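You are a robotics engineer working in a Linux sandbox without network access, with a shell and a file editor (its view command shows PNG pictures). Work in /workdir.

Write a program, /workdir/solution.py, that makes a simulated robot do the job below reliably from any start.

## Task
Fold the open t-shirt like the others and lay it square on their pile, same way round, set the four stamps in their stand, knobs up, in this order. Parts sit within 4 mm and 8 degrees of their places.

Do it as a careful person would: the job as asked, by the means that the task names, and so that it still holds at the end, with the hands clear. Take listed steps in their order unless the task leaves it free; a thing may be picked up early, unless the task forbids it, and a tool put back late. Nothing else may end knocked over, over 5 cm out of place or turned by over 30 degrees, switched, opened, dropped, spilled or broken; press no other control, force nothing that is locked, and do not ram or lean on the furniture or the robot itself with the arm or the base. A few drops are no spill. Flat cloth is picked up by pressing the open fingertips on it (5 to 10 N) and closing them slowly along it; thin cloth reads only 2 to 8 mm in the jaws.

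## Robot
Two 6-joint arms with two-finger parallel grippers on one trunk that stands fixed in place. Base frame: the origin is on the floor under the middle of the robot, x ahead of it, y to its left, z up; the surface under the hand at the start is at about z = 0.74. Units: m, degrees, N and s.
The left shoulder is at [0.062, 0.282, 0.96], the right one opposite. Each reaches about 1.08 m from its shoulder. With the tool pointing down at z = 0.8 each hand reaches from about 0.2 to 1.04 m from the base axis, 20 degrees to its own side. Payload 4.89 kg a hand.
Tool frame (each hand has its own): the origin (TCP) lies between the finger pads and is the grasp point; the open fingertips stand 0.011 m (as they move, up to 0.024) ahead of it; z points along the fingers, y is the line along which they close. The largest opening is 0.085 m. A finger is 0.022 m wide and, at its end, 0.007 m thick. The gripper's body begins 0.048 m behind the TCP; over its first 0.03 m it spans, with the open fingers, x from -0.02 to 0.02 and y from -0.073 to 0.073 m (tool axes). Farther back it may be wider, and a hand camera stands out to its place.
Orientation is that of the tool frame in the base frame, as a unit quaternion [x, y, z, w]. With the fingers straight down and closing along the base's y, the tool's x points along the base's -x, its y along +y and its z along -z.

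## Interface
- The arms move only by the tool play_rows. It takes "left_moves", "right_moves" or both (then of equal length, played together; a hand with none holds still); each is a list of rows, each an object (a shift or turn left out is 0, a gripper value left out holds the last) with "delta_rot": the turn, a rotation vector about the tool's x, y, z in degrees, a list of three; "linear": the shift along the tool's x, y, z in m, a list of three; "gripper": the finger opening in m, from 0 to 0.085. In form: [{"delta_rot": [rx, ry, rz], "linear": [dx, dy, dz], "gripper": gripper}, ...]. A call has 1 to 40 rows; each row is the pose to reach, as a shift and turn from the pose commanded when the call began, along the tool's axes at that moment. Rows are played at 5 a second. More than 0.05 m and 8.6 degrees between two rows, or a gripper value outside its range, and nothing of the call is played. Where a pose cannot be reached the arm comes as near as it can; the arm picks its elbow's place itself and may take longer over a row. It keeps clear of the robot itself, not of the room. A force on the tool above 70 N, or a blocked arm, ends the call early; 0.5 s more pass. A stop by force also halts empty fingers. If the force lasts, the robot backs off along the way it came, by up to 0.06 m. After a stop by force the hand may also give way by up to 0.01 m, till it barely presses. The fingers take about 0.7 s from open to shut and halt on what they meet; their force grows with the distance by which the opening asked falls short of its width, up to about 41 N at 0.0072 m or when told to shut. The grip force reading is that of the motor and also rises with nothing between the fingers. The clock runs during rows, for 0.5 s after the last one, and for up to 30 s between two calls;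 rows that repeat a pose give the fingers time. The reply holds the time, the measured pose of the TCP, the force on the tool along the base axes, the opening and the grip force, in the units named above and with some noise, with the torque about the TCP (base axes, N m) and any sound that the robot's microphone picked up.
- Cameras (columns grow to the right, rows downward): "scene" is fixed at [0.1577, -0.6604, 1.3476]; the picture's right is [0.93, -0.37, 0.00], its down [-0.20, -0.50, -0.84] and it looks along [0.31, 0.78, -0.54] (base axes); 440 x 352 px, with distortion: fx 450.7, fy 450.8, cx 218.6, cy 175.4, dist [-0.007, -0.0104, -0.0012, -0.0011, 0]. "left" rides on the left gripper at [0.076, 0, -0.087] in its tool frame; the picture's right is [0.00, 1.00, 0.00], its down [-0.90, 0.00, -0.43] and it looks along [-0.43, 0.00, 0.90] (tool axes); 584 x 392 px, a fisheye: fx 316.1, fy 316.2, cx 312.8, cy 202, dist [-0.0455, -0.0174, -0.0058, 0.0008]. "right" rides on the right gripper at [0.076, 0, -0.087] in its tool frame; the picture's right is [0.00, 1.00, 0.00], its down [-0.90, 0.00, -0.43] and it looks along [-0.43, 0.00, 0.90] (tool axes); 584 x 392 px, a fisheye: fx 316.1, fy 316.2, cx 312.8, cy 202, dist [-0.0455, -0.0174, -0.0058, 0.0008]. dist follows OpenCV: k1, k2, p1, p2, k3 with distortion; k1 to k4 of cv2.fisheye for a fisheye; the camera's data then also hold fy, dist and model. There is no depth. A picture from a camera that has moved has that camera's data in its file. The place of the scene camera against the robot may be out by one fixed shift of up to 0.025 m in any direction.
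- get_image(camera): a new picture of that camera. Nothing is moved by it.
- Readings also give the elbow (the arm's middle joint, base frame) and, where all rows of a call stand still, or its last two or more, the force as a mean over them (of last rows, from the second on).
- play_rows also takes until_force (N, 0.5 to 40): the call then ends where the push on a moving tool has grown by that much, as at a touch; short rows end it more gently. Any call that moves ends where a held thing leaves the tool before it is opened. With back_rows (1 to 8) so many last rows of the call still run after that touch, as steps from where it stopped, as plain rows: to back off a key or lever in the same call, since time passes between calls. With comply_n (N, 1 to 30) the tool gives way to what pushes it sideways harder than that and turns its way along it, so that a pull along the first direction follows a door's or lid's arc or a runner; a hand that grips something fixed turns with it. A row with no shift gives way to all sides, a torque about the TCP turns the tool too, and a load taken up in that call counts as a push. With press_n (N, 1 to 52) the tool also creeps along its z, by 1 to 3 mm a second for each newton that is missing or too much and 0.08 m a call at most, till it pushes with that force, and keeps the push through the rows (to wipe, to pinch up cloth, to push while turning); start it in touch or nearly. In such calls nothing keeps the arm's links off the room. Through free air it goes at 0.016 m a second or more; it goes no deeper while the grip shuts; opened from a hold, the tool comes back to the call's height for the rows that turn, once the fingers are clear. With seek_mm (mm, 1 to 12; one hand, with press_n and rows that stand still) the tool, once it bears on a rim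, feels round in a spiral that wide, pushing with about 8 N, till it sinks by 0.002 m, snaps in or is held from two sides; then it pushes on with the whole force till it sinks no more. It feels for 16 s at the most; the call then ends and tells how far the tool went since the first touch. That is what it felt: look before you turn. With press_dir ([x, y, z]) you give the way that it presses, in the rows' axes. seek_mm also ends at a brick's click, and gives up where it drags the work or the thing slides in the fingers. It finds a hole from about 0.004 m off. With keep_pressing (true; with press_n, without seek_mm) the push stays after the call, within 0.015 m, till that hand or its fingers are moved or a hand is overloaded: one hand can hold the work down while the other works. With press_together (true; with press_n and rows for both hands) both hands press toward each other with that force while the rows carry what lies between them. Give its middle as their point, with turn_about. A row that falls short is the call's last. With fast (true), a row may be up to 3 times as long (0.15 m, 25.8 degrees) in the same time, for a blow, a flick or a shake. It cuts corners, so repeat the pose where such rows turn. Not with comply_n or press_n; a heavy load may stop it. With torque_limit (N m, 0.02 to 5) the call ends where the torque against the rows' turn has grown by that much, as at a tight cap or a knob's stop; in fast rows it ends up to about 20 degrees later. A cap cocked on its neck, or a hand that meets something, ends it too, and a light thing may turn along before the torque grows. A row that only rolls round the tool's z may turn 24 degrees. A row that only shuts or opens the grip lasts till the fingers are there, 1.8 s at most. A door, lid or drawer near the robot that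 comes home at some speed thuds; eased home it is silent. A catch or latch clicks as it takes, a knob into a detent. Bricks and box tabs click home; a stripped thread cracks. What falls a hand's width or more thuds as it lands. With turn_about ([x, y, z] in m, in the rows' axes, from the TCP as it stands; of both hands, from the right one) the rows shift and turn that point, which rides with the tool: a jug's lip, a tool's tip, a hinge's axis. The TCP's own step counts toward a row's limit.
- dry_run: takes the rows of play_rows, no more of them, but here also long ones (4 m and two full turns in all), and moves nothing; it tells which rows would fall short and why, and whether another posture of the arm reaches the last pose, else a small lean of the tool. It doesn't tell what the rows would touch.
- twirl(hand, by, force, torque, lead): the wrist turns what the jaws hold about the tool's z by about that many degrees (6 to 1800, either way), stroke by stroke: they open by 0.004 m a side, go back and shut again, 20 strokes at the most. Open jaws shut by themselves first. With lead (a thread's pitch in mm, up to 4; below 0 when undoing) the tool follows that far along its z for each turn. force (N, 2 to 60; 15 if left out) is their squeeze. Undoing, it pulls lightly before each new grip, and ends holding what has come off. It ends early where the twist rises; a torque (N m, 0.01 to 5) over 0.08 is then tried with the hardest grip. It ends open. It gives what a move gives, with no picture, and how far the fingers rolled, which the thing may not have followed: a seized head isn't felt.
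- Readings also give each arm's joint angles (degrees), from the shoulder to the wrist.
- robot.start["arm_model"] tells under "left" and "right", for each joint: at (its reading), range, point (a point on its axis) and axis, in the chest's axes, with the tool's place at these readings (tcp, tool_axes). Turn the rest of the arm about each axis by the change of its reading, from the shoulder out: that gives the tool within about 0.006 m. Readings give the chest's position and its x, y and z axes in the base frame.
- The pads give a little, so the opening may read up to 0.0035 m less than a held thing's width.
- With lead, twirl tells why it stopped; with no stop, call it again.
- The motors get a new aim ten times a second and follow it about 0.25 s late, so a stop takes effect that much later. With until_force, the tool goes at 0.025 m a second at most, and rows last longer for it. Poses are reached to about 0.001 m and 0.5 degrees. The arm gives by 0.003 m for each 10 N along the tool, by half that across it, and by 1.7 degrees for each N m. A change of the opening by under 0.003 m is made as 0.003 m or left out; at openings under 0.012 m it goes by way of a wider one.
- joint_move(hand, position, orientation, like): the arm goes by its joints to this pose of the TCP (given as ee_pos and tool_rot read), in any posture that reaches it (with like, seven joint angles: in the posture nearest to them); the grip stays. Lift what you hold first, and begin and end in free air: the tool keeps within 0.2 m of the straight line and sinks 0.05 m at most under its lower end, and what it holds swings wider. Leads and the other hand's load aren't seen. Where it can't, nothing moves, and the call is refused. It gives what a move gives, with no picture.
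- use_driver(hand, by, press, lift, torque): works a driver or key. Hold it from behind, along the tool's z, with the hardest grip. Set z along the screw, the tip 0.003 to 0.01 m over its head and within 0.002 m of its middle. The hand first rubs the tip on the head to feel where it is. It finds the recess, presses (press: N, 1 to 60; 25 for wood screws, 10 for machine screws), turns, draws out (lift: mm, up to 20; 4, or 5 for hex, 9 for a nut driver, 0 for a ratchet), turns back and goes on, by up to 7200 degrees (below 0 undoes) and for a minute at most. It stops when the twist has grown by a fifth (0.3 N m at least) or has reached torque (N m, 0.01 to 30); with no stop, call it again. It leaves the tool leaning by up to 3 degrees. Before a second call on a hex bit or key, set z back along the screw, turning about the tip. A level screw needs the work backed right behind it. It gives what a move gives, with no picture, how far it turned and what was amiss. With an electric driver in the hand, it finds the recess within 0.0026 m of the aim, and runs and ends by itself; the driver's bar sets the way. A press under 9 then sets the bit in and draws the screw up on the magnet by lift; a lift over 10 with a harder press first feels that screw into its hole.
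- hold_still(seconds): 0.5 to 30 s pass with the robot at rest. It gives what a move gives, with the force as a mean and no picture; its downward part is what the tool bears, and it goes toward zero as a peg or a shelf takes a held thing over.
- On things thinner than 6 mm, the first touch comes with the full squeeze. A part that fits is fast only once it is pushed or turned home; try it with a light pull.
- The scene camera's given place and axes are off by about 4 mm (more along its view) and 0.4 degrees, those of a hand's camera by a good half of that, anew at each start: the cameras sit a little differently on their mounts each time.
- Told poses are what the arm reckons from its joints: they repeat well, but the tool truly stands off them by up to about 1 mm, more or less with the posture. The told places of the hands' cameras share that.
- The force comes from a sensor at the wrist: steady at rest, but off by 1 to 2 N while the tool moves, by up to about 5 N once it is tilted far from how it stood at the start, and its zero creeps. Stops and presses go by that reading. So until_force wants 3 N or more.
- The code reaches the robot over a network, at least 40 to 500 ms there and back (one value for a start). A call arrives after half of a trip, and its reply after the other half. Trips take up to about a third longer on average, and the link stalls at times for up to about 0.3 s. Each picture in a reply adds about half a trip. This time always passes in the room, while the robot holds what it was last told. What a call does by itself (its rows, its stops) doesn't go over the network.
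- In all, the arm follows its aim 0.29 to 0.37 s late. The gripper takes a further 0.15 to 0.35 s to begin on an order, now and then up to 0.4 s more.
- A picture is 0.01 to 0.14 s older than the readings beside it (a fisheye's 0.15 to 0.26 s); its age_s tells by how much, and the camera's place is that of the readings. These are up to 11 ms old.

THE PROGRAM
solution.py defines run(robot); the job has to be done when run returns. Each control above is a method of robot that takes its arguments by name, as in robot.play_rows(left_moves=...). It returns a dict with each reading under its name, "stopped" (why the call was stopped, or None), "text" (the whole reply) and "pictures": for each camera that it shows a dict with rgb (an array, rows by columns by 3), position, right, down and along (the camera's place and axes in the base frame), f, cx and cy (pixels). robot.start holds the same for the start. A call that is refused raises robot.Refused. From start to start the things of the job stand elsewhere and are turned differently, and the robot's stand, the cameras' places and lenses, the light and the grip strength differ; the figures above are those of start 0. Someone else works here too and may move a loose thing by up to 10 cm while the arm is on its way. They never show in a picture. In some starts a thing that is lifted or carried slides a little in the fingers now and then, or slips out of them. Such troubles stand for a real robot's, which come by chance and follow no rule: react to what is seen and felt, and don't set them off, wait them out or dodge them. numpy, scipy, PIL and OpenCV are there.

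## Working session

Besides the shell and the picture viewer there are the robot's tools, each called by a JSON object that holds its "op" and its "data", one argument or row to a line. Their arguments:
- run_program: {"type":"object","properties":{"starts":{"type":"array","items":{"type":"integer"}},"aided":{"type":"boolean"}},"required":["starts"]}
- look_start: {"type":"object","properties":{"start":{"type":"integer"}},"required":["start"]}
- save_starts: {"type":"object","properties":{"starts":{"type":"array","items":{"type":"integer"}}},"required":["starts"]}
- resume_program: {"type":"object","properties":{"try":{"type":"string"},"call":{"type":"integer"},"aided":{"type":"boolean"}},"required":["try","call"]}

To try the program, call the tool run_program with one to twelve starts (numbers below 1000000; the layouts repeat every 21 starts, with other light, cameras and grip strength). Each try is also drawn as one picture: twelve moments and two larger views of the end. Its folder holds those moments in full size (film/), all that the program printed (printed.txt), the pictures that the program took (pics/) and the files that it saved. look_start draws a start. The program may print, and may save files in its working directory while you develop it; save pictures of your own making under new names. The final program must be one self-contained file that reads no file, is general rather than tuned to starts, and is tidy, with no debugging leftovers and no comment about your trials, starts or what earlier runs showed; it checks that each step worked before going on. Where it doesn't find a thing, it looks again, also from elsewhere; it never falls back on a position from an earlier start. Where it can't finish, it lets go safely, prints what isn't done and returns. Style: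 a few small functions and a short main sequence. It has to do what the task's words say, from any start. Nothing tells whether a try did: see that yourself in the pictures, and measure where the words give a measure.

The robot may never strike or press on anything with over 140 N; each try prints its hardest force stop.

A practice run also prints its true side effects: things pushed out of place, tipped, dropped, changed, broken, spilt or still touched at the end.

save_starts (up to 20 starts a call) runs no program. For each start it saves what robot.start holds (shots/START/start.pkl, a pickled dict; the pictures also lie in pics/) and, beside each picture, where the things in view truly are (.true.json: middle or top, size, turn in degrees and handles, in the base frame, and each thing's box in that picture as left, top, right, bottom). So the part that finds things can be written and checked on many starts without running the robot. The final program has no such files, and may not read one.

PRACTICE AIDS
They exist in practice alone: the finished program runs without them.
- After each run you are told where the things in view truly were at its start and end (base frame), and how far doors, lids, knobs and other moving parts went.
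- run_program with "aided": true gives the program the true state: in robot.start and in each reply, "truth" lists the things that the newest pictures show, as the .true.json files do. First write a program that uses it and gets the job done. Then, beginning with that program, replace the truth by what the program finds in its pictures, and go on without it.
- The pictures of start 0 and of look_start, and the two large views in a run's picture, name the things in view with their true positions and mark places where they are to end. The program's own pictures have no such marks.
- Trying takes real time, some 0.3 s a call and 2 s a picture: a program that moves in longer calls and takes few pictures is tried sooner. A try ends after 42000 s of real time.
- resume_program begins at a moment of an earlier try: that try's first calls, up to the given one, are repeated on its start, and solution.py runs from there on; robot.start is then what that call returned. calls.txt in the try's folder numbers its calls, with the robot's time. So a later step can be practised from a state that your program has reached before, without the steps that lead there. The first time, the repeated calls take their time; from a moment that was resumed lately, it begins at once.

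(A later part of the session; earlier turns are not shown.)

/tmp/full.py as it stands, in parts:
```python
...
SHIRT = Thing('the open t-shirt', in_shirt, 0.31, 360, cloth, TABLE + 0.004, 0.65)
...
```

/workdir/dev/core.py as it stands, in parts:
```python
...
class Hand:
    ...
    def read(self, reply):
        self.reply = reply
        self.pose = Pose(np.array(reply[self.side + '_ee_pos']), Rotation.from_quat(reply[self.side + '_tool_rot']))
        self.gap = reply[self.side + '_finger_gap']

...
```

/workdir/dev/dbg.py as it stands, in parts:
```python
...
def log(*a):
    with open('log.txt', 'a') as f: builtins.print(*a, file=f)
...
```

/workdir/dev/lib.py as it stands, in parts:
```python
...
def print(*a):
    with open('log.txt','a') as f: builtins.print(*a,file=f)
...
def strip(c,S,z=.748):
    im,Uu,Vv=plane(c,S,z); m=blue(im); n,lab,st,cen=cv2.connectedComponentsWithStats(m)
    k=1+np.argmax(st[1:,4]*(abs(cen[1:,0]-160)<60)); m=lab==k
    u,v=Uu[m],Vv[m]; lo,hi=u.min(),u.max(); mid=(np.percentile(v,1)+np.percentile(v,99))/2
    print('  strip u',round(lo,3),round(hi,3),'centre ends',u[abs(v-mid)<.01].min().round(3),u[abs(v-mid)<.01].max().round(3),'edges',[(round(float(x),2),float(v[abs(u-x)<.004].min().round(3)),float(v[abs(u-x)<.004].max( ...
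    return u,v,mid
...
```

View /workdir/out/m.png

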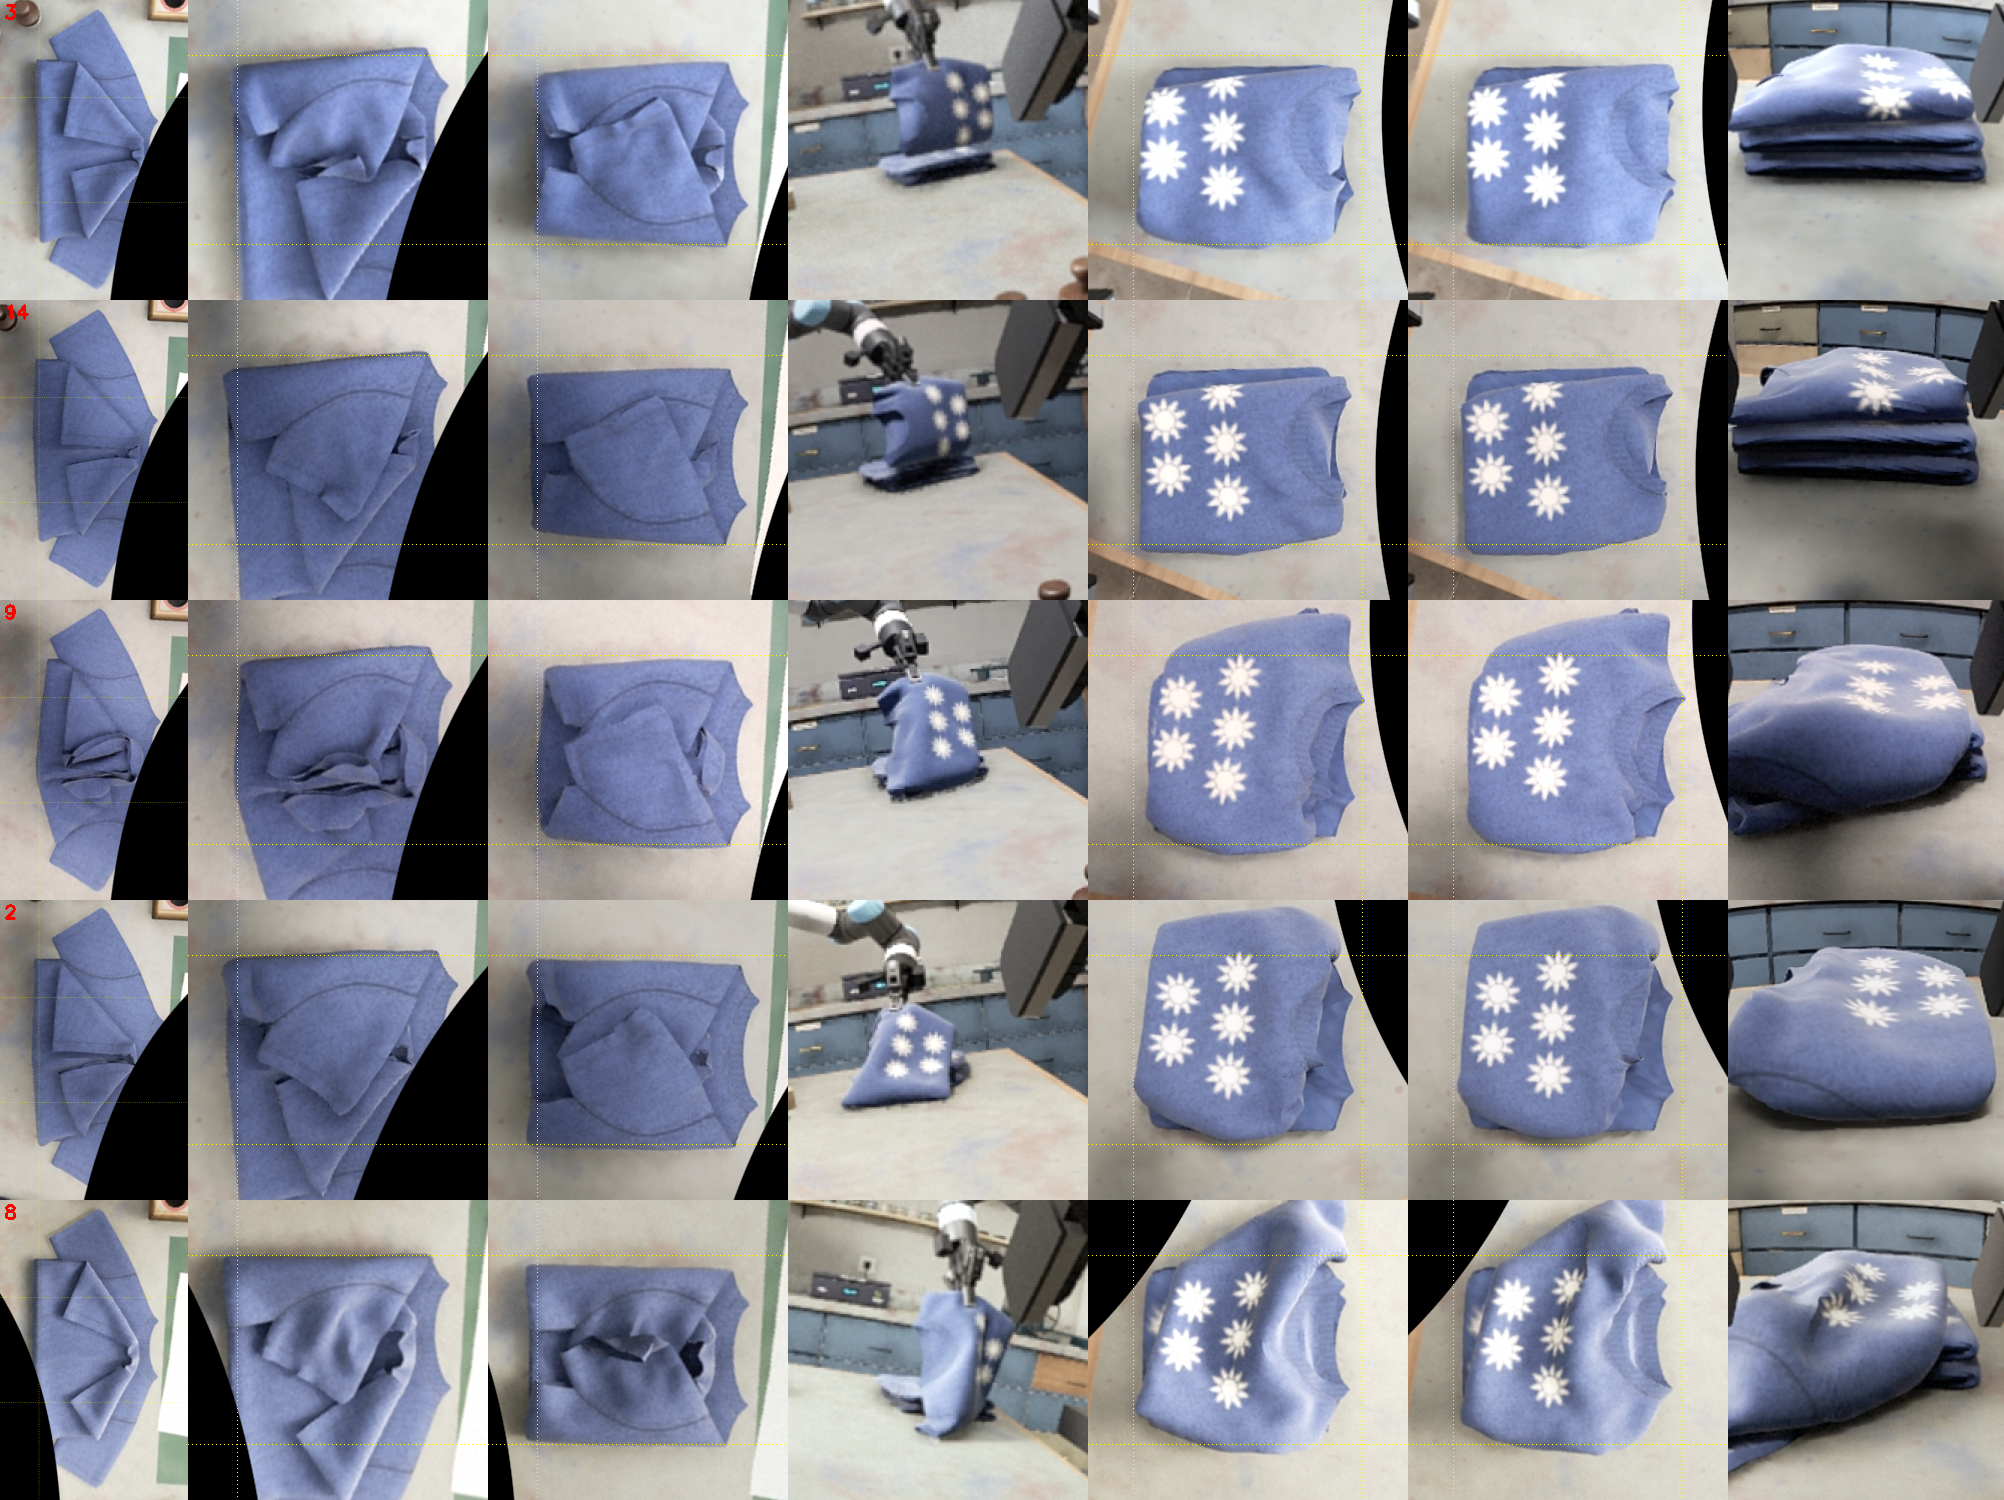

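```bash
cd /workdir; cat > /tmp/z.py <<'E'
import pickle,glob,cv2,numpy as np
ims=[]
for s in (3,14,0,8):
    c,tr=pickle.load(open(glob.glob(f'/workdir/runs/023_start{s}/snap*_wup.pkl')[0],'rb')) if glob.glob(f'/workdir/runs/023_start{s}/snap*_wup.pkl') else (None,None)
    if c is None: continue
    im=c['rgb'][::-1,::-1]
    x0={3:310,14:300,0:300,8:340}[s]
    ims.append(cv2.resize((255*(im[60:190,x0-30:x0+100]/255.)**.7).astype('u1'),None,fx=5,fy=5,interpolation=cv2.INTER_CUBIC))
    print(s,[t for t in tr if t['name']=='blue t-shirt'])
cv2.imwrite('/workdir/out/m.png',np.hstack(ims)[...,::-1])
E
python3 /tmp/z.py
```

```text
3 [{'name': 'blue t-shirt', 'centre': [0.827, 0.598, 0.885], 'corners': [[0.875, 0.673, 0.911], [0.718, 0.579, 0.912], [0.722, 0.525, 0.829], [0.919, 0.61, 0.886]], 'top_z': 0.977, 'own_corners': [[0.862, 0.597, 0.845], [0.85, 0.622, 0.904], [0.801, 0.592, 0.873], [0.791, 0.601, 0.95]], 'lies_open': 0.1, 'neck': [0.736, 0.56, 0.871]}]
14 [{'name': 'blue t-shirt', 'centre': [0.797, 0.622, 0.867], 'corners': [[0.868, 0.686, 0.915], [0.692, 0.591, 0.891], [0.713, 0.533, 0.798], [0.884, 0.653, 0.812]], 'top_z': 0.947, 'own_corners': [[0.824, 0.638, 0.826], [0.82, 0.646, 0.878], [0.78, 0.603, 0.827], [0.76, 0.627, 0.927]], 'lies_open': 0.11, 'neck': [0.714, 0.583, 0.85]}]
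0 [{'name': 'blue t-shirt', 'centre': [0.485, -0.515, 0.854], 'corners': [[0.417, -0.578, 0.907], [0.587, -0.524, 0.742], [0.56, -0.419, 0.747], [0.39, -0.496, 0.917]], 'top_z': 0.969, 'own_corners': [[0.538, -0.468, 0.746], [0.547, -0.572, 0.909], [0.488, -0.548, 0.846], [0.589, -0.512, 0.742]], 'lies_open': 0.16, 'neck': [0.549, -0.535, 0.849]}]
8 [{'name': 'blue t-shirt', 'centre': [0.422, -0.5, 0.856], 'corners': [[0.401, -0.589, 0.882], [0.519, -0.544, 0.898], [0.484, -0.376, 0.745], [0.318, -0.543, 0.937]], 'top_z': 0.977, 'own_corners': [[0.408, -0.472, 0.758], [0.39, -0.553, 0.93], [0.425, -0.514, 0.849], [0.498, -0.397, 0.744]], 'lies_open': 0.15, 'neck': [0.494, -0.525, 0.852]}]
```

View /workdir/out/m.png

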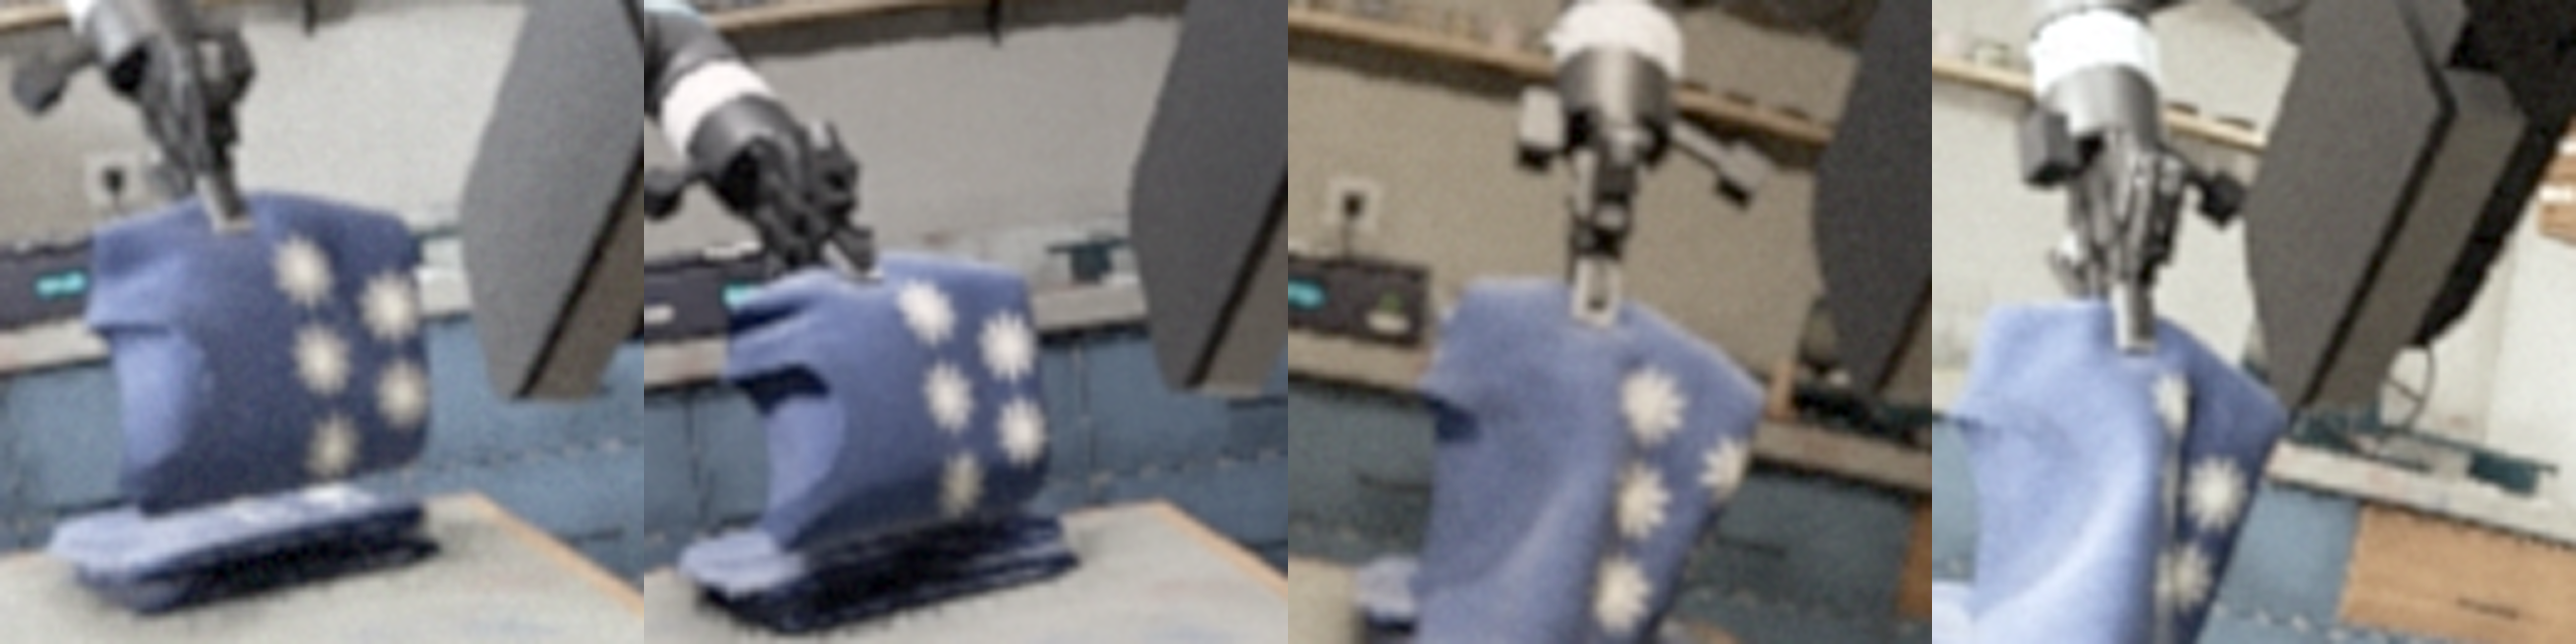

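```bash
cd /workdir; cat > dev/tr.py <<'E'
# tr.py batch starts : true cuffs in the shirt frame (packet); neck, centre, box corners in the pile frame (end)
import sys,glob,pickle,re,numpy as np
np.set_printoptions(precision=3,suppress=True,linewidth=200)
def L(f): return pickle.load(open(f,'rb'))
def loc(p,o,h): a=np.radians(h); q=np.array(p)[:2]-o; return '(%d %d %d)'%(1000*(q@[np.cos(a),np.sin(a)]),1000*(q@[-np.sin(a),np.cos(a)]),1000*(p[2]-.74))
for s in sys.argv[2:]:
    d=f'/workdir/runs/{sys.argv[1]}_start{s}'; lg=open(d+'/log.txt').read()
    m=re.search(r'^SHIRT \[\s*(\S+)\s+(\S+)\s*\] (\S+)',lg,re.M); o=np.array([float(m[1]),float(m[2].strip(']'))]); head=float(m[3])
    out=s; F=lambda t:sorted(glob.glob(f'{d}/snap*_{t}.pkl'))
    if F('packet'):
        t=[t for t in L(F('packet')[-1])[1] or [] if t['name']=='blue t-shirt']
        if t: out+=' cuffs '+''.join(loc(p,o,head) for p in t[0]['own_corners'][2:])+' neck '+loc(t[0]['neck'],o,head)+' box '+''.join(loc(p,o,head) for p in t[0]['corners'])+' top %d'%(1000*t[0]['top_z']-740)
    e=F('fin') or F('end')
    if e:
        tr=L(e[-1])[1] or []; p=[t for t in tr if t['name']=='folded blue t-shirt']; t=[t for t in tr if t['name']=='blue t-shirt']
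        if p and t:
            p=max(p,key=lambda t:t['centre'][2]); po,ph=np.array(p['centre'][:2]),p['yaw']+90; t=t[0]
            if np.cos(np.radians(ph-head))<0: ph+=180
            out+='\n    END c '+loc(t['centre'],po,ph)+' neck '+loc(t['neck'],po,ph)+' box '+''.join(loc(p,po,ph) for p in t['corners'])+' tip '+loc(t['own_corners'][3],po,ph)+' top %d'%(1000*t['top_z']-740)
    print(out)
E
python3 dev/tr.py 023 3 14 9 2 8 0 11; grep -h "reach\|^over\|^pinch" runs/023_start{8,11,0}/log.txt | cut -c1-150
```

```text
3 cuffs (125 -18 28)(127 42 34) neck (198 -3 2) box (-4 -82 11)(191 -94 7)(194 87 5)(-1 77 12) top 55
    END c (-4 -10 56) neck (99 14 54) box (-101 -83 57)(83 -90 53)(103 83 53)(-98 59 59) tip (30 -79 44) top 81
14 cuffs (116 -58 26)(127 44 33) neck (201 -4 2) box (-7 -76 15)(193 -94 7)(197 85 9)(-8 72 24) top 53
    END c (-9 -15 56) neck (92 7 44) box (-96 -101 55)(93 -83 50)(99 79 50)(-104 44 45) tip (31 -84 46) top 78
9 cuffs (136 -2 45)(127 38 35) neck (204 -2 2) box (2 -76 13)(196 -92 5)(198 89 2)(8 80 21) top 59
    END c (2 31 46) neck (95 8 43) box (-94 -70 60)(61 -91 44)(99 143 42)(-66 119 34) tip (91 141 1) top 77
2 cuffs (106 -56 26)(108 34 36) neck (204 -3 2) box (-11 -91 24)(196 -95 2)(199 85 10)(-6 84 23) top 66
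    END c (-12 32 47) neck (49 33 43) box (38 -74 64)(90 124 32)(-94 130 29)(-103 -59 51) tip (54 115 1) top 80
8 cuffs (115 -51 16)(114 2 53) neck (203 -2 2) box (-10 -91 10)(195 -93 7)(202 78 7)(-9 85 18) top 53
    END c (9 23 46) neck (96 12 43) box (-102 -73 61)(76 -96 40)(111 184 6)(-67 93 34) tip (95 199 5) top 78
0 cuffs (132 -56 17)(134 29 29) neck (189 -5 2) box (-3 -78 13)(179 -91 17)(191 87 19)(0 67 10) top 57
    END c (0 26 46) neck (79 27 47) box (81 -90 52)(87 150 1)(-23 145 25)(-99 -64 65) tip (94 140 1) top 80
11 cuffs (128 -60 12)(125 22 34) neck (196 3 2) box (-7 -86 7)(189 -98 14)(194 82 12)(-5 75 10) top 40
    END c (-3 12 45) neck (90 -7 50) box (70 -109 60)(109 105 13)(-83 116 18)(-104 -90 61) tip (21 172 1) top 74
pinch t 48.0 p [0.2973, -0.2612, 0.7666] F [0.5, 0.2, 9.0] gap 0.004 gf 20.8 None
over t 54.1 p [0.6805, -0.2428, 0.789] F [-3.4, -3.1, 2.8] gap 0.0036 gf 20.8 None
pinch t 67.4 p [0.5721, -0.0246, 0.7665] F [-0.3, -1.6, 7.2] gap 0.004 gf 19.7 None
over t 70.7 p [0.5886, -0.281, 0.7966] F [-1.7, 2.4, 1.8] gap 0.0036 gf 19.6 None
pinch t 87.8 p [0.5929, -0.4633, 0.7665] F [0.1, 1.4, 7.3] gap 0.0036 gf 26.5 None
over t 91.1 p [0.5844, -0.2147, 0.7968] F [-1.2, -4.4, 1.1] gap 0.0032 gf 26.9 None
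pinch t 38.2 p [0.294, -0.1187, 0.7662] F [-1.6, 0.9, 7.3] gap 0.0037 gf 20.9 None
  reach [ 0.5621 -0.1044] -87 [-59.9178  -3.1402] [-53.0016 -10.3628]
  reach [ 0.6325 -0.1007] -87 [-59.9178  -3.1402] [-18.8618 -11.6624]
  reach [ 0.6622 -0.0991] -87 [-54.9246  -2.8785] [-16.1014 -11.2336]
  reach [ 0.3069 -0.4082] 273 [-0. -0.] [-1.3084 24.9657]
pinch t 53.5 p [0.3103, -0.4171, 0.7683] F [-1.2, -0.3, 4.7] gap 0.0027 gf 8.1 None
pinch t 90.3 p [0.5726, -0.022, 0.7673] F [0.5, -0.9, 6.5] gap 0.0041 gf 20.9 None
over t 93.8 p [0.6045, -0.2915, 0.7949] F [-0.2, 2.1, 1.1] gap 0.0037 gf 20.2 None
pinch t 113.5 p [0.5957, -0.4597, 0.7671] F [0.8, 2.0, 7.7] gap 0.0044 gf 12.7 None
over t 117.3 p [0.5997, -0.2042, 0.7966] F [-0.4, -0.5, 0.1] gap 0.0037 gf 20.8 None
pinch t 35.4 p [0.2954, -0.1545, 0.7666] F [-1.6, -0.4, 6.9] gap 0.0032 gf 40.8 None
  reach [ 0.5635 -0.1403] -87 [-59.9178  -3.1402] [-49.8925 -14.2978]
  reach [ 0.6339 -0.1366] -87 [-59.9178  -3.1402] [-19.192  -12.0139]
  reach [ 0.6635 -0.1351] -87 [-54.9246  -2.8785] [-16.4222 -11.5938]
  reach [ 0.3045 -0.3742] 93 [-0. -0.] [  1.3084 -24.9657]
pinch t 45.8 p [0.3053, -0.3645, 0.7683] F [0.1, 1.2, 6.2] gap 0.0024 gf 25.0 None
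pinch t 74.7 p [0.5628, -0.0273, 0.7664] F [-0.4, -1.2, 7.2] gap 0.0035 gf 28.5 None
over t 77.8 p [0.6018, -0.2818, 0.7959] F [-1.8, 1.9, -1.2] gap 0.0032 gf 27.9 None
pinch t 93.9 p [0.5854, -0.4707, 0.7668] F [1.3, 1.7, 7.2] gap 0.0035 gf 27.9 None
over t 97.2 p [0.5999, -0.2146, 0.7963] F [1.5, 0.5, 1.2] gap 0.0032 gf 25.6 None
```

```bash
cd /workdir; cat dev/see.py
```

```text
# ---------------------------------------------------------------- seeing

def balanced(picture):
    """Adds the picture's log colours, taken against those of the grey table top."""
    logs = np.log(cv2.GaussianBlur(picture['rgb'].astype(np.float32), (0, 0), 0.8) + 6)
    red, green, blue = logs.transpose(2, 0, 1)
    grey = (abs(red - green) < 0.15) & (abs(blue - green + 0.07) < 0.2) & (green > 4.6) & (green < 5.5)
    return {**picture, 'logs': logs - (np.median(logs[grey], axis=0) if grey.any() else 5.2)}


def colours(picture, points, z):
    """Log red, green and blue at these points of a level plane; nan where the camera can't see."""
    rays = np.dstack([points, np.full(points.shape[:2], z)]) - picture['position']
    x, y, depth = (rays @ picture[axis] for axis in ('right', 'down', 'along'))
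    off = np.hypot(x, y) + 1e-9
    angle = np.arctan2(off, depth)
    on_hand = len(picture['dist']) == 4
    scale = angle * np.polyval([*picture['dist'][::-1], 1], angle ** 2) / off if on_hand else np.tan(angle) / off
    columns, rows = picture['cx'] + picture['f'] * x * scale, picture['cy'] + picture['fy'] * y * scale
    logs = cv2.remap(picture['logs'], columns.astype(np.float32), rows.astype(np.float32), cv2.INTER_LINEAR,
                     borderValue=(np.nan,) * 3)
    behind_fingers = on_hand & (y > 0.13 * depth) & (abs(x) > 0.29 * depth)
    logs[(angle > 0.95) | behind_fingers] = np.nan
    return logs.transpose(2, 0, 1)


def ramp(value, low, high):
    """Runs from -1 at low to 1 at high; 0 for what is unseen."""
    return np.nan_to_num(np.clip(2 * (value - low) / (high - low) - 1, -1, 1))


def blue_dye(red, green, blue):
    return ramp(np.minimum(blue - np.maximum(red, green), blue + 1.8), 0.18, 0.3)


def cloth(*logs):
    dye = blue_dye(*logs)
    return np.where(binary_fill_holes(dye > 0.5), 1, dye)


def pale_wood(red, green, blue):
    around = cv2.blur(np.nan_to_num(red).clip(-0.5, 0.5), (len(red) // 12,) * 2)
    return np.where((blue < -1.6) & (red < -1.5), 1, ramp(red - around, -0.04, 0.08))


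def brown(red, green, blue):
    return ramp(red - green - 0.05 * green.clip(-1, 0), 0.03, 0.2)


def dark(red, green, blue):
    return -np.nan_to_num(red)


def in_shirt(u, v):
    inside = np.zeros(u.shape, bool)
    for (u0, v0), (u1, v1) in zip(HALF_SHIRT, HALF_SHIRT[1:]):
        inside ^= ((v0 <= abs(v)) != (v1 <= abs(v))) & (u < u0 + (u1 - u0) * (abs(v) - v0) / (v1 - v0))
    return inside


def in_pile(u, v):
    return (abs(u) < 0.11) & (abs(v) < 0.095)


def in_stand(u, v):
    return (abs(u) < 0.116) & (abs(v) < 0.032) & (np.hypot(u % PITCH - PITCH / 2, v) > STAMP_RADIUS)


def in_disc(u, v):
    return np.hypot(u, v) < STAMP_RADIUS


SHIRT = Thing('the open t-shirt', in_shirt, 0.31, 360, cloth, TABLE + 0.004, 0.65)
PILE = Thing('the pile', in_pile, 0.17, 180, cloth, TABLE + 0.035, 0.65)
STAND = Thing('the stamp stand', in_stand, 0.14, 180, pale_wood, STAND_TOP, 0.55)
STAMP = Thing('a loose stamp', in_disc, 0.04, 1, brown, TABLE + 0.015, 0.65)
HOLE = Thing('a hole', in_disc, 0.04, 1, dark, STAND_TOP, 0.05)


def grid(half, cell):
    steps = np.arange(-round(half / cell), round(half / cell) + 1) * cell
    return np.dstack(np.meshgrid(steps, steps, indexing='ij'))


def match(picture, thing, around, spread, headings, cell, allowed=None):
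    """Score and frame of the best place for the thing: its look is inside its shape and not round it."""
    field, patch = around + grid(thing.radius + spread, cell), grid(thing.radius, cell)
    seen = thing.look(*colours(picture, field, thing.z)).astype(np.float32)
    places = field[:1 - len(patch), :1 - len(patch)] - patch[0, 0]
    best = -np.inf, Frame(around, 0)
    for heading in headings:
        mask = thing.shape(*Frame((0, 0), heading).local(patch).transpose(2, 0, 1)).astype(np.float32)
        band = cv2.dilate(mask, np.ones((2 * round(0.012 / cell) + 1,) * 2, np.uint8)) - mask
        scores = cv2.matchTemplate(seen, (mask / mask.sum() - band / band.sum()) / 2, cv2.TM_CCORR)
        if allowed:
            scores[~allowed(places)] = -1
        if scores.max() > best[0]:
            best = scores.max(), Frame(places.reshape(-1, 2)[scores.argmax()], heading)
    return best


def find(picture, thing, around, spread, allowed=None):
    _, rough = match(picture, thing, around, spread, range(0, thing.turn, 6), 0.004, allowed)
    return match(picture, thing, rough.origin, 0.006, rough.heading + np.arange(-4, 4.1, 0.5), 0.0015)


def rim_centre(picture, thing, around):
    """Middle of a stamp or a hole from the edge round it; None where no such circle is near."""
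    score, frame = match(picture, thing, around, 0.02, [0], 0.001)
    centre = frame.origin
    ways, radii = unit(np.arange(0, 360, 5)).T, STAMP_RADIUS + np.linspace(-0.006, 0.006, 61)
    for _ in range(3):
        light = np.exp(colours(picture, centre + ways[:, None] * radii[:, None], thing.z)).sum(axis=0)
        rim = radii[gaussian_filter1d(np.nan_to_num(light), 2, order=1).argmax(axis=1)]
        fit = least_squares(lambda p: ways @ p[:2] + p[2] - rim, [0, 0, np.median(rim)], loss='cauchy', f_scale=3e-4)
        centre = centre + fit.x[:2]
    log('   rim', thing.name, round(score, 2), centre, np.mean(abs(fit.fun) < 7e-4).round(2), fit.x[2].round(4))
    middle, edge = np.median(colours(picture, centre + ways * np.array([[[0.005]], [[0.02]]]), thing.z)[0], axis=1)
    is_round = np.mean(abs(fit.fun) < 7e-4) > 0.45 and abs(fit.x[2] - STAMP_RADIUS) < 0.0018
    if is_round and score > 0.75 * thing.score and middle > edge - 0.6:
        return centre


def look(hand, xy, height=0.38):
    """A picture from above the place, or from as near there as the arm gets."""
    yaw = azimuth(xy - hand.base)
    for back in np.arange(0, 0.45, 0.04):
        rot = orient(yaw, unit(yaw) * (np.degrees(np.arctan2(back, height)) - 10))
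        pose = Pose(np.r_[xy - back * unit(yaw), TABLE + height] - rot.apply(CAMERA), rot, OPEN)
        if hand.reaches(pose):
            hand.travel(pose)
            return hand.picture()
    raise Trouble(f'the {hand.side} hand gets no view of {xy.round(2)}')


def glimpse(robot, thing):
    """Where the pictures from the start suggest that the thing is."""
    found = [find(balanced(picture), thing, np.array([0.65, 0]), 0.6) for picture in robot.start['pictures'].values()]
    return max(found, key=lambda scored: scored[0])[1].origin


def sightings(hands, thing, guesses, allowed=None):
    """Places where the thing seems to be, looking from above the guesses and then from elsewhere."""
    for spot in [*guesses] + sorted(SEARCH_SPOTS, key=lambda spot: np.linalg.norm(spot - guesses[0])):
        if min(np.linalg.norm(spot - hand.base) for hand in hands) < 1:
            score, frame = find(look(take(hands, spot), spot), thing, spot, 0.3, allowed)
            log('  sighting', thing.name, spot, round(score, 2), frame.origin, frame.heading)
            if score > 0.65 * thing.score:
                yield frame, score > thing.score and np.linalg.norm(frame.origin - spot) < 0.06


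def locate(hands, thing, guesses, allowed=None):
    """The thing's frame, as seen from right above it."""
    for frame, sure in sightings(hands, thing, guesses, allowed):
        if not sure:
            score, frame = find(look(take(hands, frame.origin), frame.origin), thing, frame.origin, 0.12, allowed)
            log('  confirm', round(score, 2), frame.origin, frame.heading)
            sure = score > thing.score
        if sure:
            return frame
    raise Trouble(f'{thing.name} was not found')


def outline(hand, frame, *spots, z=TABLE + 0.008):
    """Looks at the garment from above the spots: its points in the frame, and how far each is from its edge."""
    field = grid(0.32, 0.002)
    views = [cloth(*colours(look(hand, frame.at(uv)), frame.at(field), z)) for uv in spots]
    _, parts = cv2.connectedComponents((sum(views) > 0).astype(np.uint8))
    votes = np.bincount(parts[np.all(abs(field) < (0.22, 0.08), axis=2)], minlength=2)[1:]
    if not votes.any():
        raise Trouble('the t-shirt is no longer where it lay')
    mask = parts == 1 + votes.argmax()
    return field[mask], 0.002 * cv2.distanceTransform(mask.astype(np.uint8), cv2.DIST_L2, 5)[mask]
```

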